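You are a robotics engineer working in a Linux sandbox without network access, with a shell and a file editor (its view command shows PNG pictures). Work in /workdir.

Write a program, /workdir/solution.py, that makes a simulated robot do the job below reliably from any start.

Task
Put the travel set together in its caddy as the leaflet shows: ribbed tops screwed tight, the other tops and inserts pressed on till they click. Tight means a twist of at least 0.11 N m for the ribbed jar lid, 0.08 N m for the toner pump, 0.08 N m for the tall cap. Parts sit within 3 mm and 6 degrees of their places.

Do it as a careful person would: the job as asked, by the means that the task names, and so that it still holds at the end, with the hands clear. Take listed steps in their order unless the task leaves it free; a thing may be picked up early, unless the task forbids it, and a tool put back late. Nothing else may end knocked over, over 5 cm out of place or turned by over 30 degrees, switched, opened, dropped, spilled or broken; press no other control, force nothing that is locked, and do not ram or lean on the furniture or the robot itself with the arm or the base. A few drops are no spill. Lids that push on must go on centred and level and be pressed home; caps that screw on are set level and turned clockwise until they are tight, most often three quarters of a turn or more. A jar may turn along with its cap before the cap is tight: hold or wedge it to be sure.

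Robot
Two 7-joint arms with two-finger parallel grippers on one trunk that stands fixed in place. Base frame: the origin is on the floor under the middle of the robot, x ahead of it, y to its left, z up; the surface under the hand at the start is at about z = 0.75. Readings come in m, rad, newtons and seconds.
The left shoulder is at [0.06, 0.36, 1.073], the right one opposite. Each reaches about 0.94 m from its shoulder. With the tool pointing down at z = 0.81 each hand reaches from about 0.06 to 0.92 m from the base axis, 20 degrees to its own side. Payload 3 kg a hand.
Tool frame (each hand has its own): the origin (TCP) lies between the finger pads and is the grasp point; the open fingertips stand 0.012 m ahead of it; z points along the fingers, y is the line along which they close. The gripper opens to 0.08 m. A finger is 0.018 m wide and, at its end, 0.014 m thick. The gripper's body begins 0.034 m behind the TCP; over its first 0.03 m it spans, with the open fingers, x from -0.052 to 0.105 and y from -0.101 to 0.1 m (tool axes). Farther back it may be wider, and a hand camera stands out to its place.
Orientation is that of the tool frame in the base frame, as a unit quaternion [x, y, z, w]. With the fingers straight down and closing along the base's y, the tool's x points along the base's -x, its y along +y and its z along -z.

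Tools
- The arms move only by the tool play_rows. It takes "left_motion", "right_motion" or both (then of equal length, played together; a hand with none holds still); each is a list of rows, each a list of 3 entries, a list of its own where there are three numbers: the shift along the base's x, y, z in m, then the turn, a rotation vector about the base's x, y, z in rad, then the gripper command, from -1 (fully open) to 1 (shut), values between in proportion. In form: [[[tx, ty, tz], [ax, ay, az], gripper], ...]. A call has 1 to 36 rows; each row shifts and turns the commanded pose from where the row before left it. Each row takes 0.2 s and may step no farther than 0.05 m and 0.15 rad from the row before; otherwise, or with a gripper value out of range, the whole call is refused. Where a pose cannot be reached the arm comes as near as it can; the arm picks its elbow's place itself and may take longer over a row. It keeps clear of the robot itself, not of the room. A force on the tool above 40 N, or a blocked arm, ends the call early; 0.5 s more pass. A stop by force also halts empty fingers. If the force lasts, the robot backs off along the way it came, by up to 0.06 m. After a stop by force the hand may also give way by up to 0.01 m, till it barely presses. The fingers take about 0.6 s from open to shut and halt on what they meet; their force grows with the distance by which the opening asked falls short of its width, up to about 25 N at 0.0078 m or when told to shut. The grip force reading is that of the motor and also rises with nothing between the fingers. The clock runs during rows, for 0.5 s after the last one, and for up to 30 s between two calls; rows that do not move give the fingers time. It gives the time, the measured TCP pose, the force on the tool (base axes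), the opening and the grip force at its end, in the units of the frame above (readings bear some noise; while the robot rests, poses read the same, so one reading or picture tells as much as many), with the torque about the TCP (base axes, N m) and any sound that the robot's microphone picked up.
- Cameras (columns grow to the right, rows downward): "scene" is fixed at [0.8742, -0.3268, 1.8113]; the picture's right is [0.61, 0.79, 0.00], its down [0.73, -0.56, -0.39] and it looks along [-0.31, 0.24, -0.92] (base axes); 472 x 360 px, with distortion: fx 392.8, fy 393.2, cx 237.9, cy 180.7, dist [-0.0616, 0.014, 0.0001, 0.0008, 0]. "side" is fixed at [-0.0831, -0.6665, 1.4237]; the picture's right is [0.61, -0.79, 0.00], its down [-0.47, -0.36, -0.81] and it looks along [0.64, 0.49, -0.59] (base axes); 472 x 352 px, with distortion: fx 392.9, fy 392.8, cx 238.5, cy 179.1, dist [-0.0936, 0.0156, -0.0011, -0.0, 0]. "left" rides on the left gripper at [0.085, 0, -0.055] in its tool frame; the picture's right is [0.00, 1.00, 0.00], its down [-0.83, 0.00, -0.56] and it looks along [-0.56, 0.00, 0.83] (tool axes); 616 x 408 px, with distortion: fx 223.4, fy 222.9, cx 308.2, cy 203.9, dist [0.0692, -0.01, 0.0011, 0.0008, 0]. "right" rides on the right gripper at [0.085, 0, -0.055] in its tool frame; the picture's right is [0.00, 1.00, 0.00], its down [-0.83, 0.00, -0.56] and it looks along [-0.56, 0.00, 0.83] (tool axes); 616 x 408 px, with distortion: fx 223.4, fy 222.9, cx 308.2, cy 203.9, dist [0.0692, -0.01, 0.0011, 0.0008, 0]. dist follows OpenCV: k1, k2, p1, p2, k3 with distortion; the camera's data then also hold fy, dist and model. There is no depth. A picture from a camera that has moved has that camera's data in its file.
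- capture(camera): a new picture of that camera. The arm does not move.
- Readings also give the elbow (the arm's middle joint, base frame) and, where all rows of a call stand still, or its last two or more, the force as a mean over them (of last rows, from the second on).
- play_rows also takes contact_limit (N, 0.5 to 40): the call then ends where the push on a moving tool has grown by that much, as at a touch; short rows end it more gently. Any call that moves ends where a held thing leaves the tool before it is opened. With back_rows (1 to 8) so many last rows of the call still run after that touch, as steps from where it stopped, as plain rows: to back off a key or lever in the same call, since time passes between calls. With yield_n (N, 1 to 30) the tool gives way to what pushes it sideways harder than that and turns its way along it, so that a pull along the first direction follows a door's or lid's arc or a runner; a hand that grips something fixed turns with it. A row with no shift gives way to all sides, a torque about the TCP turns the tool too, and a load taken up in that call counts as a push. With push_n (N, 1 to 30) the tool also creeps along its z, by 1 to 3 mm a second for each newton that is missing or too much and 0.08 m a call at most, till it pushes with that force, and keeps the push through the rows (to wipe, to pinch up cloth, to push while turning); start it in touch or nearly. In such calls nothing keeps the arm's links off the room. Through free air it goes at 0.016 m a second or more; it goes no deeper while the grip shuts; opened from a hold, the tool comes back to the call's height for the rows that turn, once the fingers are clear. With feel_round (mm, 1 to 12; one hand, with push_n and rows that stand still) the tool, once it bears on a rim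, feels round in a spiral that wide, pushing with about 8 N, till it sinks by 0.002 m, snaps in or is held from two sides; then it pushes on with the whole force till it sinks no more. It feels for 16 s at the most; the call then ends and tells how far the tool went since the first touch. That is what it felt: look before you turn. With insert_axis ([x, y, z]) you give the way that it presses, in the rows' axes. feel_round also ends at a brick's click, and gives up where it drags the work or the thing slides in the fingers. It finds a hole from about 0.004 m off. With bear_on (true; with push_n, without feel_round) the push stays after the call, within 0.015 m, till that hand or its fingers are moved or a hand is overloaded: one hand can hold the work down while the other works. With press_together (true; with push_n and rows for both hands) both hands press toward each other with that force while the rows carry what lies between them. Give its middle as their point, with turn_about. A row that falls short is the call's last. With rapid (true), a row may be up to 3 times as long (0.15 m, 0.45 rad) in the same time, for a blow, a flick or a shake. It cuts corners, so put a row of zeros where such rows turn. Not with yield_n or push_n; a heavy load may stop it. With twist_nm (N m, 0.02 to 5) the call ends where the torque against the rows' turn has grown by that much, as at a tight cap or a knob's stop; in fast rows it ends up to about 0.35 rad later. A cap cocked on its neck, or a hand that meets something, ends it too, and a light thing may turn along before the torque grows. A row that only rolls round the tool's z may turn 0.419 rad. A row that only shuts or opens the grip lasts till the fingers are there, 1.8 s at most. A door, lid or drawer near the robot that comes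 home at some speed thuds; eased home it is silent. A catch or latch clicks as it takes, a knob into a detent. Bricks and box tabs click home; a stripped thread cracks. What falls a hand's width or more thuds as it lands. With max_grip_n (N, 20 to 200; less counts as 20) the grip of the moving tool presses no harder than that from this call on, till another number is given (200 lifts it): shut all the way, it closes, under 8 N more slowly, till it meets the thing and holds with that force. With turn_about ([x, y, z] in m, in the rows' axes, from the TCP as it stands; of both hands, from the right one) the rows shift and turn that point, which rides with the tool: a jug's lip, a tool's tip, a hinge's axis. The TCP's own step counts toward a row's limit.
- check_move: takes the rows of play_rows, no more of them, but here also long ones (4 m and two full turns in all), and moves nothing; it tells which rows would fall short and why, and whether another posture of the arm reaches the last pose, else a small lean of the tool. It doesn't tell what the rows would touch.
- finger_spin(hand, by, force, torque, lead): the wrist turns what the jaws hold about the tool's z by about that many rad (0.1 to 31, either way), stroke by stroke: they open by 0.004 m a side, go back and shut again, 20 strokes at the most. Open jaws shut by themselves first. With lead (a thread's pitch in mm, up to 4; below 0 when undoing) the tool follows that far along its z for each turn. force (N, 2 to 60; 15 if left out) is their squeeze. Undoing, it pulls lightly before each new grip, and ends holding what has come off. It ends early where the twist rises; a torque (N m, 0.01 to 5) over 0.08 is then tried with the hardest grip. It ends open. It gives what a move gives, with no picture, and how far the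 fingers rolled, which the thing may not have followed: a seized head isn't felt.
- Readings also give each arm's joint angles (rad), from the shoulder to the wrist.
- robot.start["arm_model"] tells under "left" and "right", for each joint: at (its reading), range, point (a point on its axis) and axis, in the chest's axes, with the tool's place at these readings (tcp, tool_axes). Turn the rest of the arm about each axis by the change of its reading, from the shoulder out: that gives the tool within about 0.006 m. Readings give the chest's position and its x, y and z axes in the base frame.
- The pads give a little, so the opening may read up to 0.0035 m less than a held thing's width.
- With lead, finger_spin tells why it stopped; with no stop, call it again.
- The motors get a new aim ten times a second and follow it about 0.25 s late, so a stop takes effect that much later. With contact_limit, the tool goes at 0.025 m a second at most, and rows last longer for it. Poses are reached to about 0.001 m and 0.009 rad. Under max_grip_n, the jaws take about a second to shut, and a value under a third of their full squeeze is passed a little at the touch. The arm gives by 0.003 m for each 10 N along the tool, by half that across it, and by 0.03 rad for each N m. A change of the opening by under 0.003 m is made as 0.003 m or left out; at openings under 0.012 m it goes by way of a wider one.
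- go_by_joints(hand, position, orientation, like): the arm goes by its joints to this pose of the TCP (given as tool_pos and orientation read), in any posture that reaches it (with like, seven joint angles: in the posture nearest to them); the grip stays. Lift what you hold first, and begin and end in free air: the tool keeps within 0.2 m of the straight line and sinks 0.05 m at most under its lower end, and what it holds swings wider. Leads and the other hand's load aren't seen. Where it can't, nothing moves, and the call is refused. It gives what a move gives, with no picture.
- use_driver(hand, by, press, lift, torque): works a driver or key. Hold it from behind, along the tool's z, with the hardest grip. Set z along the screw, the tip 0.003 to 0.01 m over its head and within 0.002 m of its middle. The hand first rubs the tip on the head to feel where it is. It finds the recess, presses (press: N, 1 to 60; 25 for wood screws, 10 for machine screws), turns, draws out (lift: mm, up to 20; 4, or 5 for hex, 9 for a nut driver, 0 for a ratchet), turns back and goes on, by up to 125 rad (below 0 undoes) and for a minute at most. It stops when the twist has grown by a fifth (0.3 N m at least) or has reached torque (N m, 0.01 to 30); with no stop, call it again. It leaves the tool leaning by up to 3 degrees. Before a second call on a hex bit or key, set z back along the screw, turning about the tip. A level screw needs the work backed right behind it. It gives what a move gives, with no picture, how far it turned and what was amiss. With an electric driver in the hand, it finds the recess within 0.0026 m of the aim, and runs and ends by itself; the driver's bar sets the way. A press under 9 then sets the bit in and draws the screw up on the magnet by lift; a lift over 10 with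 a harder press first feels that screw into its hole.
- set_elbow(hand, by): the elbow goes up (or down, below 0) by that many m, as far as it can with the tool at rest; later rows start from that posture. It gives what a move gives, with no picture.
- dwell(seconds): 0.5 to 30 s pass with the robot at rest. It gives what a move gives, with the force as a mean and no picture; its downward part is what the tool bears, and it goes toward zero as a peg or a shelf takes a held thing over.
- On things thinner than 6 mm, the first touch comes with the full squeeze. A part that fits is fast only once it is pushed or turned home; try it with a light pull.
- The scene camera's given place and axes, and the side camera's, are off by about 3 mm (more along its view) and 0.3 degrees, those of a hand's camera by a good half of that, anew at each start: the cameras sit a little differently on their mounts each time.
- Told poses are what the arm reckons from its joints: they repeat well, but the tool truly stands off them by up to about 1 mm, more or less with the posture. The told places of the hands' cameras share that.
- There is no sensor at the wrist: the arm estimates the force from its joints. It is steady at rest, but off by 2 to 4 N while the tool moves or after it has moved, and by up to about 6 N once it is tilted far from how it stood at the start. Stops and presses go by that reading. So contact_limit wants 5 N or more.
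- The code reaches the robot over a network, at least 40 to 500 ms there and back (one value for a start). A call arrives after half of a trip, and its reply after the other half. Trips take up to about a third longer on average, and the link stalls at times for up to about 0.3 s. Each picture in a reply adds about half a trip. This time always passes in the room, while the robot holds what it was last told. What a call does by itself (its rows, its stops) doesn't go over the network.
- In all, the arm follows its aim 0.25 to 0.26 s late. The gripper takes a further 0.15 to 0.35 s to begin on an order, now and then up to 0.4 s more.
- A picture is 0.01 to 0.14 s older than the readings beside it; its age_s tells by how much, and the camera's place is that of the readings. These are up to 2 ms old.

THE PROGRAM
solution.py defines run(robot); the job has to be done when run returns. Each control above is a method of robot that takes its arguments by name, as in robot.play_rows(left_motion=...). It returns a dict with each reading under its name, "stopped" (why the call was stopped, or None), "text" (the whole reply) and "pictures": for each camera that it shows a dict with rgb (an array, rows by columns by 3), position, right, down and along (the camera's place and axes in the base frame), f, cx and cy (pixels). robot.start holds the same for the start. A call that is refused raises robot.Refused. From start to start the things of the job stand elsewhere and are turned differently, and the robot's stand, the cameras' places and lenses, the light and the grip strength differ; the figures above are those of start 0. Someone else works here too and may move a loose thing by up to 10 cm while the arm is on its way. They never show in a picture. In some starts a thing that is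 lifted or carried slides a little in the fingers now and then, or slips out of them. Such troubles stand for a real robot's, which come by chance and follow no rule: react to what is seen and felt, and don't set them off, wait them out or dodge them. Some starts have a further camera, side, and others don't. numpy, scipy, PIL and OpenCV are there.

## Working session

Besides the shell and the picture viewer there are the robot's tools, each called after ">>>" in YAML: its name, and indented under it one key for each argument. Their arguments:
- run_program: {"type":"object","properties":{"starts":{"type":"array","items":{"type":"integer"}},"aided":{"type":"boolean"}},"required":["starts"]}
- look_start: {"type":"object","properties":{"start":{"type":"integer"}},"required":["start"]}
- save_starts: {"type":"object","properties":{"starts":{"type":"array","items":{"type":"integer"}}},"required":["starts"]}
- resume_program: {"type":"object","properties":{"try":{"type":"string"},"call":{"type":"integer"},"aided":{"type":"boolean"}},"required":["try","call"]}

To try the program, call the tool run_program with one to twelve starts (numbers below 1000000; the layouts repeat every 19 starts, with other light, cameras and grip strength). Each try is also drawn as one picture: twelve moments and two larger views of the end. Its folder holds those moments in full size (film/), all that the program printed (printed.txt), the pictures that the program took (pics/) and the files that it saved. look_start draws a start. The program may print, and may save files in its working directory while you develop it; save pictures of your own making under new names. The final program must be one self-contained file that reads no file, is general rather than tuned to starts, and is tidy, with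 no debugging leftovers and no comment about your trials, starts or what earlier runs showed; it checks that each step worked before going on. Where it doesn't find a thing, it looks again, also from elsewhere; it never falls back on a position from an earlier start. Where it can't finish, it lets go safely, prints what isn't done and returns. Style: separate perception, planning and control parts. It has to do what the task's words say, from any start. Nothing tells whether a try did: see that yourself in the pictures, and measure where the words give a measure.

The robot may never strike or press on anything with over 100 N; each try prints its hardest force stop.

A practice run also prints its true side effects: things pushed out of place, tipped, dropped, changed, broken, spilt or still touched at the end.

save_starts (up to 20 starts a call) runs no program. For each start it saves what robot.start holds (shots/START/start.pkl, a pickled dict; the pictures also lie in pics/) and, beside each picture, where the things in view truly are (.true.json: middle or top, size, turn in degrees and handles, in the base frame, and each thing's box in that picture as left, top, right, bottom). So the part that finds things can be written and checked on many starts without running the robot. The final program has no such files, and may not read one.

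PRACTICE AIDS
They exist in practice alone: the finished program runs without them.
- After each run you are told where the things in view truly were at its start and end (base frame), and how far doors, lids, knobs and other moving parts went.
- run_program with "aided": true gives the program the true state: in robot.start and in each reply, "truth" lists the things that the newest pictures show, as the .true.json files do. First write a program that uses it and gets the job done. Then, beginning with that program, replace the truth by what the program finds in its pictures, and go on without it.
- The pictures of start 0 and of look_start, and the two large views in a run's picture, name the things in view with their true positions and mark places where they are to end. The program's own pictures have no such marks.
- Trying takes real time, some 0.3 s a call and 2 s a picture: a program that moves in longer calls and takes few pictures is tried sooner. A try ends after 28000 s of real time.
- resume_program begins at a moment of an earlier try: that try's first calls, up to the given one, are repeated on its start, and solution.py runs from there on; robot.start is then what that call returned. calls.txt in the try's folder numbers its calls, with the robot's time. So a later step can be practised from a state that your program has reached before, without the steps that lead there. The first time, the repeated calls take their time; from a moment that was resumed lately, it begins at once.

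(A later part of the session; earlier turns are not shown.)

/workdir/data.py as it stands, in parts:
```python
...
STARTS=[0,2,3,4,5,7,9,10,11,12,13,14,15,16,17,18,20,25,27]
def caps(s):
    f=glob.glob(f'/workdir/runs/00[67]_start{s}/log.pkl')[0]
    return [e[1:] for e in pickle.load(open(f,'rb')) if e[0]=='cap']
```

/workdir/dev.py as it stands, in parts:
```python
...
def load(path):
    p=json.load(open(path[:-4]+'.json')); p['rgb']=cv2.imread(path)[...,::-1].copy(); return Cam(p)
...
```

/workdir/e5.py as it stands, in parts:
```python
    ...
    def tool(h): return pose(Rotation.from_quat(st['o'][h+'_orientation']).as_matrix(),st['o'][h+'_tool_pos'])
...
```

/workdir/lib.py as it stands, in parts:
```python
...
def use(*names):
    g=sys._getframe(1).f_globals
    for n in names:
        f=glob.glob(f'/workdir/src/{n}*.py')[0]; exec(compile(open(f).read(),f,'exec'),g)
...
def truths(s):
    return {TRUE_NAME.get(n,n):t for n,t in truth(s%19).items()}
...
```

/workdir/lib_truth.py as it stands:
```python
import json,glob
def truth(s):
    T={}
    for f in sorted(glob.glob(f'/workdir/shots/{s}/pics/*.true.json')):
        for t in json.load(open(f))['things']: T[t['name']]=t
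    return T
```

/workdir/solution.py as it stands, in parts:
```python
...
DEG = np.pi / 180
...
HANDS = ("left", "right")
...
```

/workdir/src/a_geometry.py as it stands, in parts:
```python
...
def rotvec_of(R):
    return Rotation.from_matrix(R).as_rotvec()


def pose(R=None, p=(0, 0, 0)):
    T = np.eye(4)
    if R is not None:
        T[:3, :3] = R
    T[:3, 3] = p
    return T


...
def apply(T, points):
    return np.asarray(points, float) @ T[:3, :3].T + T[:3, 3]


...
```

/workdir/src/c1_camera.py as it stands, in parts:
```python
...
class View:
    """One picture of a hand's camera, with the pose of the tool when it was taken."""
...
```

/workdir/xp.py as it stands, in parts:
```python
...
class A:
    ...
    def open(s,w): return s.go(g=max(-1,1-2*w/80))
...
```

```bash
cd /workdir; cat src/d2_planner.py
```

```text
ROOMY = 15 * MM
FINGER_PLAY = 9 * MM
PAD_MIDDLE = 3 * MM
STEEPEST = 56 * DEG
PARKED = {hand: pose(pointing_down(side * 40 * DEG), [0.42, side * 0.62, 1.1]) for hand, side in zip(HANDS, (1, -1))}


def hull(opening, sweep=0.0, load=None, grip=None):
    """Boxes round a hand with their safety margins, drawn back by the sweep, and round the load that it grips."""
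    margins = np.array([1.2, 1.2, 2, 2, 2, 2, 3, 3, 3, 5, 5, 3, 3]) * MM
    boxes = gripper_boxes(opening) + margins[:, None, None] * np.array([-1, 1])[:, None]
    boxes[:, 0, 2] -= sweep
    if load:
        cloud = SHAPES[load].sparse_cloud
        slices = np.array_split(apply(grip.pose, cloud[np.argsort(cloud[:, 2])]), 4)
        boxes = np.vstack([boxes, [(points.min(0), points.max(0)) for points in slices]])
    return boxes


def distance_to_boxes(points, tools, boxes):
    """For each tool pose, how far the points stay from the boxes that ride on it, up to ROOMY."""
    least = np.full(len(tools), ROOMY)
    middles, halves = boxes.mean(1).astype(np.float32), (np.diff(boxes, axis=1)[:, 0] / 2).astype(np.float32)
    for chunk in (slice(first, first + 24) for first in range(0, len(tools), 24)):
        R, t = tools[chunk, :3, :3], tools[chunk, :3, 3]
        centres, extents = middles @ R.transpose(0, 2, 1) + t[:, None], (halves + ROOMY) @ np.abs(R).transpose(0, 2, 1)
        for middle, half, low, high in zip(middles, halves, (centres - extents).min(0), (centres + extents).max(0)):
            near = points[((points > low) & (points < high)).all(1)]
            if len(near):
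                local = R.transpose(0, 2, 1).astype(np.float32) @ (near.T - t[..., None]).astype(np.float32)
                least[chunk] = np.minimum(least[chunk], (np.abs(local - middle[:, None]) - half[:, None]).max(1).min(1))
    return least


def crowding(room):
    """The cost of having only so much room."""
    return np.where(room < 0, np.inf, 3 * (1 - room / ROOMY) ** 2)


def lean_of(tools):
    return np.arccos(np.clip(-tools[..., 2, 2], -1, 1))


def resting(shape, spot, yaw, slant):
    """The pose of a shape that is slanted, then turned about the vertical, and touches the ground over the spot."""
    R = turn(yaw * UP) @ turn([0, slant, 0])
    return pose(R, spot + resting_heights(shape, R[None]) * UP - R @ shape.heart)


def standoff(name):
    """How far from its grasp a hand is clear of the part."""
    return max(45 * MM, SHAPES[name].height - STEPS[name].hold + 32 * MM)


@dataclass(eq=False)
class Grip:
    """A way to hold a part: its pose in the tool frame, its width between the fingers, and a cost."""

    pose: np.ndarray
    width: float
    cost: float = 0.0


def grip_across(lean, height, aside, width, cost):
    """A grip across the part's axis: the pads' middle is at that height, and so far off the axis toward the hand."""
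    tool = pose(pointing_down(0, lean), [np.sign(lean) * aside, 0, height])
    return Grip(inverse(backed_off(tool, PAD_MIDDLE)), width, cost + (aside / (7 * MM)) ** 2)


@cache
def standing_grips(name, straight):
    """The ways to hold a standing part: straight along its axis, or also at a slant."""
    step = STEPS[name]
    return [grip_across(lean * DEG, step.hold - PAD_MIDDLE + higher * MM, 0, step.width, 0.2 * higher)
            for lean in ([0] if straight else [0, -15, 15, -28, 30, 45]) for higher in (0, 2.5)]


@cache
def lying_grips(name):
    """The ways to hold a lying part: across it wherever its wall is even, and from end to end if it is short."""
    shape, best = SHAPES[name], STEPS[name].hold - PAD_MIDDLE
    asides, found = np.array([0, 2.5, 5, 7]) * MM, []
    for height in (best + 4 * MM, best, *np.arange(best - 6 * MM, 4 * MM, -12 * MM)):
        width = shape.width(height, 12 * MM)
        if shape.width(height, 6 * MM) > width - MM:
            cost = np.sqrt(abs(height - best) / (20 * MM)) + (abs(width - STEPS[name].width) > 2 * MM)
            found += [grip_across(way * lean * DEG, height, aside, width, cost) for way in (-1, 1) for aside in asides
                      for lean in (0, 15, 25, 35, 40, 45, 50, 55, 60, 75, 90, 105, 120, 135)]
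    if shape.height < 0.07 and name != "lip balm":
        for flip, aside in itertools.product((1, -1), asides):
            tool = pose(turn([0, np.pi / 2, 0]) @ pointing_down(flip * np.pi / 2), [aside, 0, shape.height / 2])
            found.append(Grip(inverse(backed_off(tool, PAD_MIDDLE)), shape.height, 2.5 + (aside / (7 * MM)) ** 2))
    return found


@dataclass
class Goals:
    """Poses in which a part may be left, with their costs, and the things that the hand may come close to there."""

    kind: str  # "seat", "floor", or for hanging the pump "stand" or "neck"
    poses: np.ndarray
    costs: np.ndarray
    near: tuple = ()


@dataclass
class Transfer:
    """A plan to pick a part up: with which hand, how the part's frame lies in it, and where it is to go."""

    name: str
    hand: str
    tool: np.ndarray
    grip: Grip
    goals: Goals


@dataclass
class Route:
    """Straight moves, then perhaps a swing by the joints into a posture, and straight moves on from there."""

    first: list
    posture: np.ndarray = None
    then: list = ()


class Planner:
    """Chooses grasps, places, viewpoints and routes that keep an arm clear of the scene and of the parked arm."""

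    def __init__(self, scene, kinematics):
        self.scene, self.kinematics = scene, kinematics
        self.parked = {hand: arm.balls(arm.relaxed(PARKED[hand])[0])[0] for hand, arm in kinematics.items()}
        self.failed = []

    def room(self, tools, boxes, ignore=()):
        """How far a hand stays from the things of the scene at each pose; below 0 if it touches them or the table."""
        corners = np.array(list(itertools.product(*np.moveaxis(boxes, (2, 1), (0, 1))))).transpose(2, 0, 1).reshape(-1, 3)
        corners = corners @ tools[:, :3, :3].transpose(0, 2, 1) + tools[:, None, :3, 3]
        above = (corners[..., 2] - floor_under(corners, self.scene.mats, 4 * MM)).min(1)
        room = np.where(above < 0, above, ROOMY)
        room[above >= 0] = distance_to_boxes(self.scene.obstacles(ignore), tools[above >= 0], boxes)
        return room

    def arm_clear(self, hand, postures):
        """Which postures keep the arm off the table, the leaflet and the parked arm."""
        balls, radii = self.kinematics[hand].balls(postures), Kinematics.BALLS
        other = self.parked[HANDS[hand == "left"]]
        gaps = np.linalg.norm(balls[:, :, None] - other, axis=3) - radii[:, None] - radii
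        clear = (gaps.min((1, 2)) > 0.01) & (balls[:, :-1, 2] - radii[:-1] > TABLE + 0.03).all(1)
        for shape, T in self.scene.things():
            if shape.reach > 0.04:
                clear &= (shape.distance(apply(inverse(T), balls[:, :-1])) > radii[:-1]).all(1)
        return clear

    def strain(self, hand, tools):
        """The cost of reaching each pose and of rising from it, and the postures for it."""
        arm = self.kinematics[hand]
        postures, slack = arm.relaxed(tools)
        for away in ([backed_off(T, 0.055) for T in tools], [raised(T, max(0.89 - T[2, 3], 0.05)) for T in tools]):
            moved, reached = arm.solve(away, postures, False, 10)
            slack = np.minimum(slack, np.where(reached, arm.slack(moved), -1))
        fine = (slack > 0.15) & self.arm_clear(hand, postures)
        return np.where(fine, 8 * np.maximum(0.6 - slack, 0) ** 2, np.inf), postures

    def grasps(self, name, straight):
        """The tool poses that grasp a part where it is, with their grips and costs."""
        shape, T = SHAPES[name], self.scene.poses[name]
        standing = tilt_of(T) < 30 * DEG
        frames = spun(T, 4) if shape.square else spun(T @ pose(turn(heading(T[2, :3]) * UP)), 36 if standing else 48)
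        if name == "roller ball" and straight:
            slants = [turned_about(T, slant * DEG * level(way * DEG), apply(T, shape.heart))
                      for slant in (15, 30) for way in range(0, 360, 45)]
            frames = np.vstack([frames, *(spun(slanted, 24) for slanted in slants)])
        kinds = standing_grips(name, straight) if standing else lying_grips(name)
        tools = np.vstack([frames @ inverse(grip.pose) for grip in kinds])
        kinds = np.repeat(kinds, len(frames))
        keep = (lean_of(tools) < STEEPEST) & (np.abs(tools[:, 2, 1]) < np.sin(24 * DEG))
        tools, kinds = tools[keep], kinds[keep]
        costs = np.array([grip.cost for grip in kinds]) + lean_of(tools) ** 2 + (not straight) * 3 * np.abs(tools[:, 2, 1])
        for failure in self.failed:
            costs += 3 * (np.abs(tools - failure).max((1, 2)) < 0.6) * (np.abs(tools - failure)[:, :3, 3].max(1) < 10 * MM)
        widths = np.round([grip.width for grip in kinds], 3)
        for width in set(widths):
            boxes, alike = hull(min(width + FINGER_PLAY, 0.08), standoff(name)), np.flatnonzero(widths == width)
            costs[alike] += crowding(self.room(tools[alike], boxes, (name,)))
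            alike = alike[np.isfinite(costs[alike])]
            costs[alike[distance_to_boxes(apply(T, shape.sparse_cloud), tools[alike], boxes) < -MM]] = np.inf
        keep = np.isfinite(costs)
        return tools[keep], kinds[keep], costs[keep]

    def socket(self, name, kind):
        """The part's place in the caddy, or where the pump hangs until it is taken anew."""
        poses = spun(self.scene.socket(name, kind), 4 if SHAPES[name].square else 24)
        return Goals(kind, poses, np.zeros(len(poses)), ("pump stand",) if kind == "stand" else ("caddy", *self.scene.stack(name)))

    def onward_cost(self, name, T):
        """The cost of taking a part to its seat if it stood at that pose."""
        grasp = inverse(standing_grips(name, True)[0].pose)
        seats = spun(self.scene.seat(name), 8) @ grasp
        hands = [hand for hand in HANDS if np.isfinite(self.strain(hand, seats)[0]).any()]
        return self.grasp_costs(name, spun(T, 12) @ grasp, hands).min()

    def upright_rests(self, name, shun):
        """Places to stand a part up; it may be let go at a slant from which it settles upright."""
        shape = SHAPES[name]
        foot = shape.solids[0].profile
        tipping = min(np.arctan2(foot[foot[:, 1] == 0, 0].max() + shape.solids[0].core.min(), shape.heart[2]), 35 * DEG)
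        poses, costs = [], []
        for cost, spot in self.scene.free_spots(name, shun):
            cost += min(self.onward_cost(name, pose(None, spot)), 20)
            for yaw, share in itertools.product(range(0, 360, 30), (0, -0.2, 0.2, -0.4, 0.4)):
                poses.append(resting(shape, spot, yaw * DEG, share * tipping))
                costs.append(cost + 3 * abs(share))
        return Goals("floor", np.reshape(poses, (-1, 4, 4)), np.array(costs))

    def lying_rests(self, name, shun):
        """Places to lay a part down from which it can be stood up."""
        shape, spots = SHAPES[name], self.scene.free_spots(name, shun)
        poses = np.reshape([resting(shape, spot, yaw * DEG, -np.pi / 2) for _, spot in spots for yaw in range(0, 360, 20)], (-1, 4, 4))
        grasp = pose(pointing_down(np.pi, -45 * DEG), [8 * MM, 0, STEPS[name].hold])
        costs = np.repeat([cost for cost, _ in spots], 18) + self.grasp_costs(name, poses @ grasp, HANDS)
        return Goals("floor", np.vstack([poses, poses @ pose(turn(np.pi * UP))]), np.tile(costs, 2))

    def grasp_costs(self, name, tools, hands):
        """The costs of grasping the part at these tool poses with the better of the hands."""
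        costs = crowding(self.room(tools, hull(STEPS[name].width + FINGER_PLAY, standoff(name)), (name, "pump stand")[:1 + (name == "toner pump")]))
        return costs + np.min([self.strain(hand, tools)[0] for hand in hands] + [np.full(len(tools), np.inf)], axis=0)

    def releases(self, name, grip, goals):
        """The tool poses that leave a part so gripped at one of the goals, and their costs."""
        tools = goals.poses @ inverse(grip.pose)
        keep = (lean_of(tools) < STEEPEST) & np.isfinite(goals.costs)
        keep &= goals.kind == "floor" or abs(grip.width - STEPS[name].width) < 2 * MM
        tools, boxes = tools[keep], hull(grip.width + FINGER_PLAY, standoff(name))
        costs = goals.costs[keep] + lean_of(tools) ** 2 + crowding(self.room(tools, boxes, (name, *goals.near)))
        best = np.argsort(costs)[:min(40, np.isfinite(costs).sum())]
        return tools[best], costs[best]

    def transfer(self, name, goals):
        """The best plan that brings a part from where it is to one of the goals, or None."""
        tools, kinds, costs = self.grasps(name, goals.kind == "seat")
        plans = []
        for grip in dict.fromkeys(kinds[np.argsort(costs)]):
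            picks = np.flatnonzero(kinds == grip)
            if plans and costs[picks].min() > min(cost for cost, _ in plans) - 0.5:
                break
            drops, drop_costs = self.releases(name, grip, goals)
            for hand in HANDS if len(drops) else ():
                (pick_strain, before), (drop_strain, after) = self.strain(hand, tools[picks]), self.strain(hand, drops)
                total = (costs[picks] + pick_strain)[:, None] + drop_costs + drop_strain
                total += 0.3 * np.abs(before[:, None] - after).max(2) + 0.1 * np.abs(before - Kinematics.REST).sum(1)[:, None]
                best = picks[total.min(1).argmin()]
                if np.isfinite(total.min()):
                    plans.append((total.min(), Transfer(name, hand, tools[best], grip, goals)))
        return min(plans, key=lambda plan: plan[0])[1] if plans else None

    def release(self, hand, posture, name, grip, goals):
        """The best tool pose for leaving a held part at one of the goals, or None."""
        tools, costs = self.releases(name, grip, goals)
        if not len(tools):
            return None
        strain, postures = self.strain(hand, tools)
        costs = costs + strain + 0.5 * np.abs(postures - posture).max(1)
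        return tools[costs.argmin()] if np.isfinite(costs.min()) else None

    def relocation(self, name, shun=()):
        """A plan that stands a part up on a free spot away from the points to shun or, failing that, lays it there."""
        if name != "toner pump":
            plan = self.transfer(name, self.upright_rests(name, shun))
        elif tilt_of(self.scene.poses[name]) < 30 * DEG:
            plan = None
        elif np.isfinite(self.onward_cost(name, self.scene.socket(name, "stand"))):
            plan = self.transfer(name, self.socket(name, "stand"))
        else:
            plan = "toner bottle" in self.scene.placed and self.transfer(name, self.socket(name, "neck"))
        return plan or self.transfer(name, self.lying_rests(name, shun))

    def own_move(self, name):
        """A plan that takes the part to its seat or else to a better place to start from."""
        plan = self.transfer(name, self.socket(name, "seat")) if tilt_of(self.scene.poses[name]) < 26 * DEG else None
        return plan or self.relocation(name)

    def supposing(self, changes):
        """A planner for the scene with some things elsewhere, or gone where their pose is None."""
        other = copy.copy(self)
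        other.scene = copy.copy(self.scene)
        other.scene.poses = {name: T for name, T in {**self.scene.poses, **changes}.items() if T is not None}
        return other

    def graspable(self, name):
        tools = np.vstack([self.grasps(name, straight)[0] for straight in (True, False)])
        return len(tools) > 0 and any(np.isfinite(self.strain(hand, tools)[0]).any() for hand in HANDS)

    def next_move(self, name):
        """The next plan on the way to seating a part. Parts that block it, or that it would shut in, are moved first."""
        seat, place = self.scene.seat(name), self.scene.poses[name][:3, 3]
        seated = self.supposing({name: seat})
        for other in self.scene.loose_near([seat[:3, 3]], name):
            plan = not seated.graspable(other) and self.relocation(other, [seat[:3, 3]])
            if plan:
                return plan
        plan, blockers = self.own_move(name), self.scene.loose_near([place, seat[:3, 3]], name)
        for count in range(1, len(blockers) + 1):
            if not plan and self.supposing(dict.fromkeys(blockers[:count])).own_move(name):
                for other in reversed(blockers[:count]):
                    plan = plan or self.relocation(other, [place, seat[:3, 3]])
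        return plan

    def viewpoint(self, hand, posture, eye, target):
        """A tool pose that has the camera at about that place, with the target well in view, or None."""
        axes = np.array([pointing_down(yaw * DEG, lean * DEG) for yaw in range(0, 360, 20) for lean in range(0, 41, 10)])
        sight = unit(target - eye) @ (axes @ CAMERA_MOUNT[:3, :3])
        costs = 2 * (sight[:, 0] / 0.55) ** 4 + 2 * ((sight[:, 1] + 0.12) / 0.25) ** 4
        for height in (0, 0.04, 0.08):
            tools = np.array([pose(R, eye + height * UP - R @ CAMERA_MOUNT[:3, 3]) for R in axes[costs < 4]])
            if len(tools):
                strain, postures = self.strain(hand, tools)
                total = costs[costs < 4] + strain + np.abs(postures - posture).max(1)
                total[self.room(tools, hull(0.08)) < ROOMY] = np.inf
                if np.isfinite(total.min()):
                    return tools[total.argmin()]
        return None

    def second_view(self, hand, tool, target, boxes):
        """A tool pose near the given one from which the camera sees the target from another side."""
        eye = apply(tool, CAMERA_MOUNT[:3, 3])
        toward = (target - eye) * [1, 1, 0]
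        nearer = toward * max(0.0, 1 - 0.025 / max(np.linalg.norm(toward), MM))
        aside = 0.07 * unit(tool[:3, 1] * [1, 1, 0])
        shifts = [nearer] * (np.linalg.norm(nearer) > 0.045 and lean_of(tool) < 25 * DEG) + [aside, -aside]
        tools = np.array([shifted(tool, shift + height * UP) for height in (0.015, 0.045) for shift in shifts])
        fine = np.isfinite(self.strain(hand, tools)[0]) & (self.room(tools, boxes) > 8 * MM)
        return tools[fine.argmax()] if fine.any() else raised(tool, 0.06)

    def turning_range(self, hand, posture, tool, name):
        """How far a hand round a seated part can turn about the vertical, clockwise and the other way."""
        arm, boxes = self.kinematics[hand], hull(STEPS[name].width + FINGER_PLAY)
        ranges = []
        for way, limit in ((-1, arm.low[6]), (1, arm.high[6])):
            angles = np.arange(0, way * (limit - posture[6]) - 0.3, 5 * DEG)
            tools = np.array([turned_about(tool, way * angle * UP, tool[:3, 3]) for angle in angles])
            blocked = np.flatnonzero(self.room(tools, boxes, (name, "caddy", *self.scene.stack(name))) < MM)
            ranges.append(max(0, (blocked[0] if len(blocked) else len(angles)) - 1) * 5 * DEG)
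        return ranges

    def route(self, hand, posture, start, goal, boxes):
        """A way to the goal that rises no higher than it must and ends in a good posture, or None."""
        arm = self.kinematics[hand]
        (wanted,), (slack,) = arm.relaxed(goal)
        direct = None
        for height in np.arange(max(start[2, 3], goal[2, 3]), 1.2, 0.015):
            corners = [start, raised(start, height - start[2, 3]), raised(goal, height - goal[2, 3]), goal]
            if self.room(waypoints(corners[1:3], 0.015, 0.12), boxes).min() > 0.8 * ROOMY:
                postures = arm.follow(posture, corners)
                if postures is not None and self.arm_clear(hand, postures).all():
                    direct = Route(corners[1:])
                    if np.abs(postures[-1] - wanted).max() < 0.6 and arm.slack(postures[-1]) > min(0.3, slack - 0.1):
                        return direct
                break
        return (slack > 0 and self.swing_route(hand, posture, start, wanted, goal, boxes)) or direct

    def swing_route(self, hand, posture, start, wanted, goal, boxes):
        """A route that goes by the joints, high above the things, or None."""
        arm = self.kinematics[hand]
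        for height in np.arange(0.94, 1.15, 0.05):
            leaving, landing = (raised(T, max(height - T[2, 3], 0)) for T in (start, goal))
            up, down = arm.follow(posture, [start, leaving]), arm.follow(wanted, [goal, landing])
            if up is None or down is None:
                continue
            postures = np.linspace(up[-1], down[-1], 30)
            tools = np.array([raised(T, -0.02) for T in arm.tools(postures)])
            if self.room(tools, boxes).min() >= ROOMY and self.arm_clear(hand, postures).all():
                return Route([leaving], down[-1], [landing, goal])
        return None
```

```bash
cd /workdir; cat t_det.py t_plan.py lib.py data.py mk.sh det_all.sh plan_all.sh; cat src/b4_colours.py | cut -c1-220
```

```text
from lib import *
use('a_','b1','b2','b3','b4','c1','c2','c3','c4')
RIGHT={'roller ball','talc shaker','brush handle','tall cap','sifter','brush head','talc cap','wide cover'}
def prep(s):
    V=views(s,globals())
    for h in HANDS:
        g=colour_gain([v for v in views(s,globals(),('over','survey')) if v.hand==h])
        for v in V:
            if v.hand==h: v.gain=g
def detect(s):
    t0=time.time(); prep(s); rng=np.random.default_rng(0); O=views(s,globals(),('over',)); A=views(s,globals(),('over','survey')); F={}
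    table=find_table(A); E=Evidence(A,table,('wood',))
    F['left mat']=find_standing(SHAPES['mat'],E,around([0.5,0.3],np.array([0.35,0.3])),[-0.15,0,0.15],rng)
    F['right mat']=find_standing(SHAPES['mat'],E,around([0.5,-0.4],np.array([0.35,0.3])),[-0.15,0,0.15],rng)
    mid=(F['left mat'].pose[:3,3]+F['right mat'].pose[:3,3])/2
    E=Evidence(A,table)
    F['leaflet']=find_standing(SHAPES['leaflet'],E,around(mid[:2]+[0.275,0.2],np.array([0.125,0.3])),[-0.2,0,0.2],rng,LEAFLET_LEAN); E.explain(SHAPES['leaflet'],F['leaflet'].pose)
    F['basket']=find_standing(SHAPES['basket'],E,around(mid[:2]+[0.325,-0.25],np.array([0.125,0.25])),[-0.2,0,0.2],rng); E.explain(SHAPES['basket'],F['basket'].pose)
    F['caddy']=find_standing(SHAPES['caddy'],E,around(mid,0.17),np.arange(8)*np.pi/8,rng)
    F['pump stand']=fit_pose(SHAPES['pump stand'],F['left mat'].pose@STAND_ON_MAT,A,stiffness([3*MM,3*MM,1*MM],0.002))
    t1=time.time()
    for h in HANDS:
        E=Evidence([v for v in A if v.hand==h],table); others=[]
        for n in ('leaflet','basket','caddy','pump stand'): E.explain(SHAPES[n],F[n].pose)
        others=[(SHAPES[n],F[n].pose) for n in ('caddy','pump stand')]
        for n in LOOSE_ORDER:
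            if (n in RIGHT)!=(h=='right'): continue
            f=find_loose(n,E,around(F[h+' mat'].pose[:3,3],0.25,table),others,[F[k+' mat'].pose for k in HANDS],rng)
            t=truths(s).get(n)
            if t and np.abs(apply(f.pose,SHAPES[n].middle)-t['centre']).max()>0.01:
                g=find_loose(n,E,around(t['centre'],0.008),others,[F[k+' mat'].pose for k in HANDS],rng); print('   true',s,n,'sup %.2f fill %.2f worth %.2f vs %.2f'%(g.support,g.fill,g.worth,f.worth),(apply(g.pose,SHAPES[n].middle)-t['centre'])*1000)
            F[n]=f; E.explain(SHAPES[n],f.pose); others.append((SHAPES[n],f.pose))
    TT=truths(s); bad=[]
    for n,f in F.items():
        if n in TT:
            e=(apply(f.pose,SHAPES[n].middle)-TT[n]['centre'])*1000; dt=tilt_of(f.pose)/DEG-TT[n]['tilt']
            if n=='caddy': dt=wrapped(heading(f.pose[:3,0])-TT[n]['yaw']*DEG)/DEG
            if np.abs(e).max()>3 or (abs(dt)>5 and n!='roller ball'): bad.append('%s e=%s tilt %.0f/%d sup %.2f fill %.2f'%(n,e.round(0),tilt_of(f.pose)/DEG,TT[n]['tilt'],f.support,f.fill))
        elif f.support<(0.45 if n in LOOSE_ORDER else 0.33) or (f.fill<0.3 and n!='pump stand'): bad.append('%s? sup %.2f fill %.2f'%(n,f.support,f.fill))
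    print(s,'%.0f+%.0fs'%(t1-t0,time.time()-t1),' | '.join(bad),[n for n in LOOSE_ORDER if n not in F] or '',flush=True)
    pickle.dump({n:(f.pose,f.support,f.fill) for n,f in F.items()},open(f'tmp/det{s}.pkl','wb'))
    pickle.dump({n:f.worth for n,f in F.items()},open(f'tmp/worth{s}.pkl','wb'))
    import lib; lib._views.clear()
if __name__=='__main__':
    for s in (list(map(int,sys.argv[1:])) or STARTS): detect(s)
from lib import *
use('a_','b1','b2','b3','b4','b5','c1','c2','c3','c4','c5','d1','d2')
o=pickle.load(open('shots/0/start.pkl','rb'))
K={h:Kinematics(o['arm_model'][h],pose(np.array(o['chest axes']).T,o['chest position'])) for h in HANDS}
def scene_of(s):
    S=Scene(); S.poses={n:v[0] for n,v in pickle.load(open(f'tmp/det{s}.pkl','rb')).items()}; S.table,S.bare=pickle.load(open(f'tmp/bare{s}.pkl','rb'))
    S.poses['roller ball']=upright(S.poses['roller ball'],SHAPES['roller ball'].heart); return S
def sim(s,verbose=False):
    S=scene_of(s); P=Planner(S,K); t0=time.time(); out=[]; q={h:K[h].relaxed(PARKED[h])[0][0] for h in HANDS}; jumps=0; last=None
    def go(h,goal,boxes):
        nonlocal jumps
        start=K[h].tools(q[h])[0]; r=P.route(h,q[h],start,goal,boxes)
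        if r is None: out.append('NOROUTE %s>%s'%(start[:3,3].round(2),goal[:3,3].round(2))); q[h]=K[h].relaxed(goal)[0][0]; return
        if r.posture is None: q[h]=K[h].follow(q[h],[start]+r.first)[-1]
        else:
            jumps+=1; f=K[h].follow(r.posture,r.then); q[h]=K[h].relaxed(goal)[0][0] if f is None else f[-1]
            if f is None: out.append('BADLAND slack %.2f'%K[h].slack(q[h]))
    for name in STEPS:
        for k in range(6):
            p=P.next_move(name)
            if p is None: out.append('FAIL '+name); S.poses[name]=S.seat(name); break
            h=p.hand; n=p.name; w=p.grip.width
            if last and last!=h: go(last,PARKED[last],hull(0.08))
            last=h; hover=backed_off(p.tool,standoff(n)); go(h,hover,hull(w+FINGER_PLAY))
            room=P.room(p.tool[None],hull(w+FINGER_PLAY,standoff(n)),(n,))[0]
            f=K[h].follow(q[h],[hover,p.tool,raised(p.tool,0.04)])
            if f is None: out.append('NOPICK '+n)
            else: q[h]=f[-1]
            t0_=tilt_of(S.poses[n]); del S.poses[n]; drop=P.release(h,q[h],n,p.grip,p.goals)
            if drop is None: out.append('NODROP '+n); S.poses[n]=p.tool@p.grip.pose; continue
            go(h,raised(drop,0.05),hull(w,0,n,p.grip)); T=drop@p.grip.pose
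            if p.goals.kind!='seat': out.append('%s%s:%s %.0f>%.0f (w%.0f lean %.0f>%.0f, %.0fcm)'%('' if n==name else '*',n,h[0],t0_/DEG,tilt_of(T)/DEG,w*1000,lean_of(p.tool)/DEG,lean_of(drop)/DEG,100*np.linalg.norm(drop[:3,3]-p.tool[:3,3])))
            elif room<3*MM: out.append('tight %s %.1f'%(n,room*1000))
            if tilt_of(T)<30*DEG: T=upright(T); T[2,3]=floor_under(T[:3,3],S.mats) if p.goals.kind=='floor' else T[2,3]
            S.poses[n]=T
            if p.goals.kind=='seat':
                if STEPS[n].fit=='screw':
                    r=P.turning_range(h,K[h].relaxed(drop)[0][0],drop,n)
                    if sum(r)<150*DEG: out.append('range %s %.0f'%(n,sum(r)/DEG))
                break
        else: out.append('LOOP '+name); S.poses[name]=S.seat(name)
        S.placed.append(name)
    print(s,'%.0fs %d jumps'%(time.time()-t0,jumps),' | '.join(out),flush=True)
if __name__=='__main__':
    for s in (list(map(int,sys.argv[1:])) or STARTS): sim(s)
import sys,glob,json,pickle,time
def use(*names):
    g=sys._getframe(1).f_globals
    for n in names:
        f=glob.glob(f'/workdir/src/{n}*.py')[0]; exec(compile(open(f).read(),f,'exec'),g)
import numpy as np, cv2
np.set_printoptions(linewidth=200,suppress=True,precision=2)
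from data import *
from lib_truth import truth
from dev import save,sheet
def loadpic(path):
    p=json.load(open(path[:-4]+'.json')); p['rgb']=cv2.imread(path)[...,::-1].copy(); return p
def zoom(img,box,k,marks=(),gain=1.0,gamma=1.0):
    x0,y0,x1,y1=box; M=np.array([[k,0,-x0*k+(k-1)/2],[0,k,-y0*k+(k-1)/2]],float)
    o=cv2.warpAffine(np.clip(255*(np.clip(img*gain,0,255)/255.)**gamma,0,255).astype(np.uint8),M,(int((x1-x0)*k),int((y1-y0)*k)),flags=cv2.INTER_CUBIC)
    for uv,col in marks:
        for u,v in uv@M[:,:2].T+M[:,2]: cv2.circle(o,(int(u*16),int(v*16)),14,col,-1,cv2.LINE_AA,4)
    return o
def truth_pose(t,S):
    import numpy as np
    T=np.eye(4); T[:3,3]=t['centre']; T[2,3]-=S.height/2
    a=np.radians(t.get('yaw',0) or 0); T[:2,:2]=[[np.cos(a),-np.sin(a)],[np.sin(a),np.cos(a)]]
    return T
def crop(v,P,half,size=300,marks=(),gain=1.0,gamma=0.8):
    c=v.project(np.array(P)); r=half*223/((np.array(P)-v.eye)@v.camera[:3,2])
    im=zoom(v.image,(c[0]-r,c[1]-r,c[0]+r+1,c[1]+r+1),size/2/r,marks,gain,gamma)
    return im[:size,:size]
TRUE_NAME={'ribbed jar lid':'jar lid','travel caddy':'caddy'}
def truths(s):
    return {TRUE_NAME.get(n,n):t for n,t in truth(s%19).items()}
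_views={}
def views(s,g,tags=('over','survey','calib')):
    if s not in _views:
        C=caps(s); out=[]
        for h in g['HANDS']:
            V=[g['View'](p,h,0.08) for hh,tag,o,p in C if hh==h and o[h+'_width']>0.07 and tag!='calib']
            M,sup=g['find_mount'](V)
            out+=[(tag,g['View'](p,h,o[h+'_width'],M)) for hh,tag,o,p in C if hh==h]
        _views[s]=out
    return [v for tag,v in _views[s] if tag in tags]
import pickle,glob,os
STARTS=[0,2,3,4,5,7,9,10,11,12,13,14,15,16,17,18,20,25,27]
def caps(s):
    f=glob.glob(f'/workdir/runs/00[67]_start{s}/log.pkl')[0]
    return [e[1:] for e in pickle.load(open(f,'rb')) if e[0]=='cap']
#!/bin/bash
cat "$@" > solution.py
(python t_det.py 0 2 3 4 5 7 9 10 11 12 > tmp/o1 2>&1 &  python t_det.py 13 14 15 16 17 18 20 25 27 > tmp/o2 2>&1; wait); cat tmp/o1 tmp/o2 | cut -c1-420
export OMP_NUM_THREADS=1 OPENBLAS_NUM_THREADS=1
(python t_plan.py 0 2 3 4 5 7 9 10 11 12 > tmp/o1 2>&1 &  python t_plan.py 13 14 15 16 17 18 20 25 27 > tmp/o2 2>&1; wait); cat tmp/o1 tmp/o2 | cut -c1-520


# The look of each material as one or two clouds of tones (redness, blueness, brightness), all in hundredths:
# their middle, their spreads, and the correlations red-blue, red-bright and blue-bright.
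MATERIALS = {
    "bristle": [(1, -11, 500, 3, 3, 23, 24, 33, 45)],
    "cream": [(9, -27, 431, 7, 8, 24, -88, -22, 35), (5, -20, 513, 2, 3, 19, -39, -24, 37)],
    "frost": [(2, -12, 492, 5, 6, 13, -88, -35, 37), (-6, -5, 496, 2, 2, 14, -17, 19, -1)],
    "green": [(-31, -42, 392, 8, 11, 23, -45, 29, -2), (-26, -38, 460, 10, 11, 23, 92, 55, 54)],
    "grey": [(16, -26, 417, 7, 12, 39, -89, -60, 53), (-3, -3, 444, 3, 3, 40, -40, 31, -2)],
    "haze": [(6, -16, 480, 6, 8, 19, -92, -56, 55), (-8, -3, 463, 3, 3, 12, -66, 20, -12)],
    "maroon": [(61, 4, 423, 15, 4, 45, 47, -74, -36)],
    "mat": [(-14, 3, 463, 2, 2, 19, -11, -5, 11)],
    "navy": [(-34, 27, 403, 10, 7, 37, -87, 58, -58)],
    "orange": [(90, -85, 326, 10, 16, 24, 52, -75, -62), (58, -56, 426, 8, 12, 30, -85, -37, 21)],
    "paper": [(11, -25, 464, 10, 9, 22, -17, 3, -9), (4, -12, 511, 2, 2, 17, -34, -21, 36)],
    "peach": [(38, -44, 426, 6, 8, 25, -89, 36, -27), (35, -44, 492, 5, 7, 20, -82, -55, 46)],
    "pink": [(37, -2, 430, 5, 4, 23, -61, 47, -15), (31, -1, 511, 6, 2, 17, 21, -37, -1)],
    "sky": [(-21, 16, 491, 3, 3, 31, -65, 49, -35)],
    "teal": [(-65, -4, 404, 18, 4, 38, -38, 42, 3)],
    "wares": [(2, -12, 487, 3, 4, 50, -46, -57, 50), (13, 23, 497, 7, 16, 26, 95, -63, -62)],
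    "wax": [(7, -26, 519, 4, 7, 23, -78, -57, 68)],
    "white": [(1, -10, 462, 4, 4, 23, -70, 26, -26), (1, -9, 519, 2, 3, 21, -34, 3, 19)],
    "wicker": [(16, -25, 384, 5, 9, 38, -68, -78, 65)],
    "wood": [(37, -93, 411, 3, 14, 31, -65, -3, 14), (37, -90, 449, 3, 13, 16, -56, -26, 17)],
    "yellow": [(19, -94, 415, 5, 21, 23, -82, -2, 1), (16, -86, 490, 3, 23, 19, -73, -49, 42)],
}
```

```bash
cd /workdir; cat xp.py | head -120; cat e9.py | head -70; cat t_bare.py
```

```text
import pickle
class A:
    def __init__(s,robot,h):
        s.r=robot; s.h=h; s.g=-1; s.take(robot.start); s.c=s.T.copy()
    def take(s,o):
        if o.get('heard'): print('HEARD',o['heard'],o['time_s'])
        s.o=o; h=s.h; s.T=pose(Rotation.from_quat(o[h+'_orientation']).as_matrix(),o[h+'_tool_pos']); s.F=np.array(o[h+'_wrist_force']); s.M=np.array(o[h+'_torque']); s.w=o[h+'_width']; return o
    def extra(s):
        return ' | '.join(l for l in s.o['text'].split('\n') if not l.startswith(('left_','right_','chest','time_s','left joints','right joints','stops so far')))
    def say(s,tag):
        print('%s t=%.0f p=%s cz=%.1f yaw=%.1f F=%s Mz=%.2f w=%.1f %s'%(tag,s.o['time_s'],np.round(s.T[:3,3]*1000,1),s.c[2,3]*1000,heading(-s.T[:3,0])/DEG,s.F,s.M[2],s.w*1000,s.extra()))
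    def play(s,rows,**kw):
        o=s.take(s.r.play_rows(**{s.h+'_motion':rows},**kw))
        if o['stopped'] or 'push_n' in kw or 'yield_n' in kw: s.c=s.T.copy()
        return o
    def go(s,p=None,R=None,g=None,step=0.045,rstep=0.14,hold=0,**kw):
        G=pose(s.c[:3,:3] if R is None else R,s.c[:3,3] if p is None else p)
        if g is not None: s.g=g
        d=G[:3,3]-s.c[:3,3]; w=rotvec_of(G[:3,:3]@s.c[:3,:3].T); n=max(1,int(np.ceil(max(np.linalg.norm(d)/step,np.linalg.norm(w)/rstep))))
        rows=[[(d/n).tolist(),(w/n).tolist(),s.g]]*n+[[[0,0,0],[0,0,0],s.g]]*hold; s.c=G
        for i in range(0,len(rows),36):
            o=s.play(rows[i:i+36],**kw)
            if o['stopped']: s.say('STOP'); break
        return o
    def jump(s,p,R,q7=None):
        if not hasattr(s,'K'): o=s.r.start; s.K=Kinematics(o['arm_model'][s.h],pose(np.array(o['chest axes']).T,o['chest position']))
        T=pose(R,p); q0=np.array(s.o[s.h+'_joint angles']); c=s.K.postures(T,q0)
        q=min(c,key=lambda q:0.2*np.abs(q-q0).max()+6*max(0,0.4-s.K.slack(q))+1.5*abs(q[2]))
        s.take(s.r.go_by_joints(hand=s.h,position=T[:3,3].tolist(),orientation=Rotation.from_matrix(R).as_quat().tolist(),like=q.tolist())); s.c=T
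    def by(s,d,**kw): return s.go(s.c[:3,3]+np.array(d)*MM,**kw)
    def open(s,w): return s.go(g=max(-1,1-2*w/80))
    def pick(s,p,z,yaw,w,lean=0,grip=20,up=0.93):
        s.go([p[0],p[1],up],pointing_down(yaw*DEG,lean*DEG),g=max(-1,1-2*(w+16)/80)); s.go([p[0],p[1],z],step=0.03)
        s.go(g=1,max_grip_n=grip); s.go(); s.say('picked'); s.go([p[0],p[1],up])
    def profile(s,tag,n,step=1.0,fmax=15):
        s.go(hold=2); F0=s.F[2]; out=[]
        for i in range(n):
            s.by([0,0,-step],hold=2); out.append('%.1f:%.1f%s'%(s.T[2,3]*1000,s.F[2]-F0,s.extra()[:80]))
            if s.F[2]-F0>fmax or s.o['stopped']: break
        print(tag,' '.join(out)); s.say('  end')
    def leave(s,w,up=0.93):
        s.open(w+12); s.go([*s.c[:2,3],up])
CAD=pose(turn(-92.4*DEG*UP),[0.5794,-0.1665,0.75])
def well(x,y): return apply(CAD,[x*MM,y*MM,0])
W=dict(toner=well(-68,34),roller=well(0,34),talc=well(68,34),jar=well(-68,-34),balm=well(0,-34),brush=well(68,-34))
def run(robot):
    R=A(robot,'right'); log=[]
    def tr(*n,cam='right'):
        t={x['name']:x for x in robot.capture(camera=cam)['truth']}
        return ' '.join('%s %s %s'%(a,t[a]['centre'],t[a]['tilt']) for a in n if a in t)
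    B=np.array([0.608,-0.314,0.774]); R.open(32); R.jump(B+[0,0,0.15],pointing_down(135*DEG)); print(tr('roller ball')); R.go(B+[0,0,0.06]); R.go(B,contact_limit=8); R.go(g=1); R.go(); R.say('ball'); R.by([0,0,150]);  print(tr('roller ball'))
    p=np.array([0.6155,-0.168,0.852]); R.go(p+[0,0,0.07],pointing_down(90*DEG)); R.go(p,step=0.02); R.profile('ball',10,1.0,3); R.open(32); R.by([0,0,60]); print(tr('roller ball','ball holder'))
    R.c=R.T.copy(); P=[0.616,-0.168]; R.go([*P,0.9],pointing_down(90*DEG),g=1); R.go([*P,0.860],step=0.02); R.profile('ball',24,1.0,30); R.go([*P,0.93],g=-1);  print(tr('roller ball','ball holder'))
from t_det import *
use('b5','c5')
from t_map import draw
ims=[]
for s in STARTS:
    prep(s); A=views(s,globals(),('over','survey')); table=find_table(A); D=pickle.load(open(f'tmp/det{s}.pkl','rb')); B=bare_ground(A,table,[D[h+' mat'][0] for h in HANDS]); pickle.dump((table,B),open(f'tmp/bare{s}.pkl','wb'))
    import lib; lib._views.clear()
    k=0.36; im=draw(pickle.load(open(f'tmp/det{s}.pkl','rb')),str(s),k); im=np.pad(im,((0,70),(50,20),(0,0)),constant_values=255)
    px=lambda P: np.c_[(0.62-P[:,1])*1000*k+50,(0.98-P[:,0])*1000*k].astype(np.int32)
    cv2.polylines(im,[px(table)],True,(200,120,0),1)
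    for p in px(B[0][B[1]>0.03]): cv2.circle(im,tuple(p),1,(0,170,170),-1)
    ims.append(im)
sheet(ims[:12],3,'tmp/a.png')
```

View /workdir/start0/pics/000_scene.png

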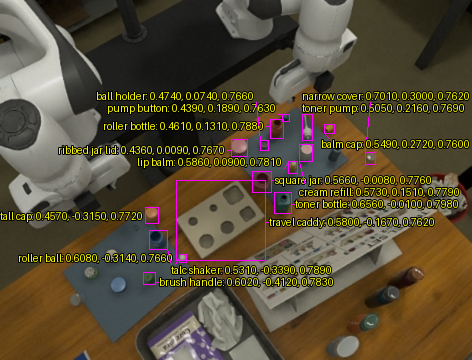

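```bash
cd /workdir; ./det_all.sh
```

```text
bash: ./det_all.sh: Permission denied
```

```bash
cd /workdir; export OMP_NUM_THREADS=1 OPENBLAS_NUM_THREADS=1; time bash det_all.sh; cat e7.py | head -60
```

```text
0 6+16s  
2 6+11s  
3 6+14s  
4 6+14s  
5 5+13s  
7 5+14s wide cover? sup 0.43 fill 0.84 
9 5+14s  
10 5+15s  
11 5+16s  
12 5+12s toner pump e=[-0.  1. -2.] tilt 84/90 sup 0.74 fill 0.82 
13 6+15s  
14 5+14s  
15 5+15s toner pump e=[3. 0. 5.] tilt 103/90 sup 0.47 fill 0.90 
16 5+18s  
17 6+15s  
18 5+15s toner pump e=[ 1. -3. -0.] tilt 94/90 sup 0.62 fill 0.88 
20 5+16s  
25 6+17s  
27 6+16s  
def run(robot):
    L=A(robot,'left'); L.g=1
    def tr():
        t={x['name']:x for x in robot.capture(camera='left')['truth']}
        return 'caddy %s jar %s lid %s rel %.0f'%(t['travel caddy']['yaw'],t['square jar']['yaw'],t['ribbed jar lid']['yaw'],wrapped(t['ribbed jar lid']['yaw']-t['square jar']['yaw'],360))
    def back(): L.open(58); L.go(R=pointing_down(0*DEG)); L.go(R=pointing_down(100*DEG)); L.go(g=1,max_grip_n=200); L.go(hold=1)
    back(); L.play([[[0,0,0],[0,0,-0.3],1]]*12,push_n=5,twist_nm=0.15); L.say('a'); print(tr()); back()
    L.play([[[0,0,0],[0,0,-0.1],1]]*14,push_n=12,twist_nm=0.15); L.say('b'); print(tr())
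    for k in range(14):
        L.play([[[0,0,0],[0,0,-0.04],1]]*2+[[[0,0,0],[0,0,0],1]]*2,push_n=14); L.say(tr())
    L.leave(48); print(tr())
real	3m13.182s
user	5m57.724s
sys	0m1.259s
```

```bash
cd /workdir; df -h . | tail -1; du -sh runs; ls runs/021*/ runs/021*/pics | head -30; cat > t.py <<'E'
from lib import *
use('a_','b1','b2','b3','b4','c1')
for s in STARTS[:12]:
    C=caps(s); D=pickle.load(open(f'tmp/det{s}.pkl','rb')); TT=truths(s); line=[]
    for h in HANDS:
        d=[];a=[]
        for hh,tag,o,p in C:
            if hh!=h: continue
            v=View(p,h,0.08); T=pose(Rotation.from_quat(o[h+'_orientation']).as_matrix(),o[h+'_tool_pos'])
            d.append((v.tool[:3,3]-T[:3,3])*1000); a.append(rotvec_of(v.tool[:3,:3]@T[:3,:3].T)/DEG)
        R={'roller ball','talc shaker','brush handle','tall cap'}
        e=[(apply(D[n][0],SHAPES[n].middle)-TT[n]['centre'])*1000 for n in TT if n in D and n!='caddy' and (n in R)==(h=='right') and TT[n]['tilt']==0]
        line.append('%s off %s sd %s ang %s sd %.2f err %s'%(h[0],np.mean(d,0),np.std(d,0),np.mean(a,0),np.std(a,0).max(),np.median(e,0)[:2]))
    print(s,' | '.join(line))
print(C[0][2]['left_orientation'],C[0][2]['left_tool_pos'],{k:v for k,v in C[0][3].items() if k!='rgb'})
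E
python t.py
```

```text
/dev/vda        252G  2.4G   79G   3% /
887M	runs
runs/021_start0/:
calls.txt
film
film.png
pics
printed.txt
solution.py

runs/021_start0/pics:
657_right.json
657_right.png
679_right.json
679_right.png
683_right.json
683_right.png
685_right.json
685_right.png
687_right.json
687_right.png
0 l off [-0.5   0.31  0.09] sd [0.16 0.13 0.2 ] ang [-0.02  0.    0.04] sd 0.16 err [-0.37  0.11] | r off [0.02 0.89 0.02] sd [0.15 0.24 0.14] ang [-0.04 -0.    0.1 ] sd 0.06 err [-1.05  1.25]
2 l off [-0.01  0.89  0.26] sd [0.28 0.23 0.19] ang [-0.06 -0.05  0.12] sd 0.07 err [0.01 0.67] | r off [ 0.84  0.8  -0.08] sd [0.15 0.25 0.15] ang [-0.04 -0.08  0.11] sd 0.14 err [ 1.57 -0.03]
3 l off [0.68 0.59 0.14] sd [0.21 0.18 0.13] ang [-0.05  0.02 -0.  ] sd 0.09 err [-0.02 -0.52] | r off [ 1.08 -0.5  -0.25] sd [0.2  0.36 0.23] ang [-0.04  0.01  0.  ] sd 0.08 err [ 1.42 -1.52]
4 l off [-0.64 -0.79  0.09] sd [0.25 0.22 0.16] ang [ 0.01  0.05 -0.05] sd 0.07 err [-1.15 -1.49] | r off [-1.32  0.22 -0.28] sd [0.13 0.32 0.23] ang [ 0.04  0.06 -0.03] sd 0.05 err [-2.02 -0.15]
5 l off [ 0.39 -0.58  0.07] sd [0.24 0.16 0.11] ang [-0.01 -0.05 -0.02] sd 0.08 err [-0.69 -0.4 ] | r off [-0.36 -0.91 -0.14] sd [0.19 0.2  0.14] ang [ 0.01 -0.05  0.  ] sd 0.05 err [-0.06 -0.05]
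7 l off [ 0.72 -0.3   0.3 ] sd [0.25 0.29 0.27] ang [ 0.05  0.02 -0.  ] sd 0.09 err [0.65 0.1 ] | r off [-0.26 -1.19 -0.11] sd [0.25 0.18 0.26] ang [ 0.07  0.04 -0.02] sd 0.08 err [-0.   -0.85]
9 l off [-0.81  0.34  0.16] sd [0.19 0.24 0.18] ang [ 0.05  0.05 -0.06] sd 0.07 err [-1.14  1.62] | r off [-0.05  1.13 -0.1 ] sd [0.15 0.4  0.14] ang [ 0.07  0.02 -0.03] sd 0.07 err [0.39 1.57]
10 l off [-0.95 -0.12  0.03] sd [0.21 0.18 0.21] ang [-0.02  0.01 -0.01] sd 0.06 err [-1.11 -0.71] | r off [-0.54  0.72 -0.09] sd [0.17 0.2  0.17] ang [ 0.01  0.01 -0.05] sd 0.11 err [-0.05  1.38]
11 l off [-0.    0.96  0.3 ] sd [0.16 0.21 0.15] ang [-0.   -0.08 -0.06] sd 0.06 err [1.13 1.47] | r off [ 1.28  0.53 -0.18] sd [0.15 0.17 0.18] ang [ 0.05 -0.07 -0.07] sd 0.04 err [1.97 1.18]
12 l off [-0.86  0.67  0.19] sd [0.17 0.25 0.15] ang [ 0.06  0.02 -0.04] sd 0.06 err [-0.93  0.46] | r off [-0.05  1.35 -0.18] sd [0.16 0.21 0.15] ang [ 0.07  0.02 -0.02] sd 0.05 err [-0.79  1.46]
13 l off [ 0.17 -0.54  0.16] sd [0.07 0.16 0.25] ang [-0.07  0.05  0.06] sd 0.08 err [ 0.49 -0.76] | r off [-0.62 -0.69 -0.09] sd [0.4  0.36 0.28] ang [0.01 0.09 0.06] sd 0.16 err [-0.16 -0.58]
14 l off [-0.13 -1.05  0.23] sd [0.28 0.1  0.28] ang [-0.11  0.03 -0.04] sd 0.14 err [-0.31 -1.31] | r off [-1.13 -0.55 -0.08] sd [0.18 0.26 0.31] ang [ 0.    0.01 -0.03] sd 0.13 err [-1.01 -1.07]
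[-0.001, 0.985, 0.001, -0.171] [0.4407, 0.2404, 1.0891] {'position': array([0.38, 0.24, 1.17]), 'right': array([-0.,  1., -0.]), 'down': array([0.97, 0.  , 0.24]), 'along': array([ 0.24, -0.  , -0.97]), 'f': 223.4, 'cx': 308.2, 'cy': 203.9, 'fy': 222.9, 'dist': array([ 0.07, -0.01,  0.  ,  0.  ,  0.  ]), 'model': 'radial', 'age_s': 0.106}
```

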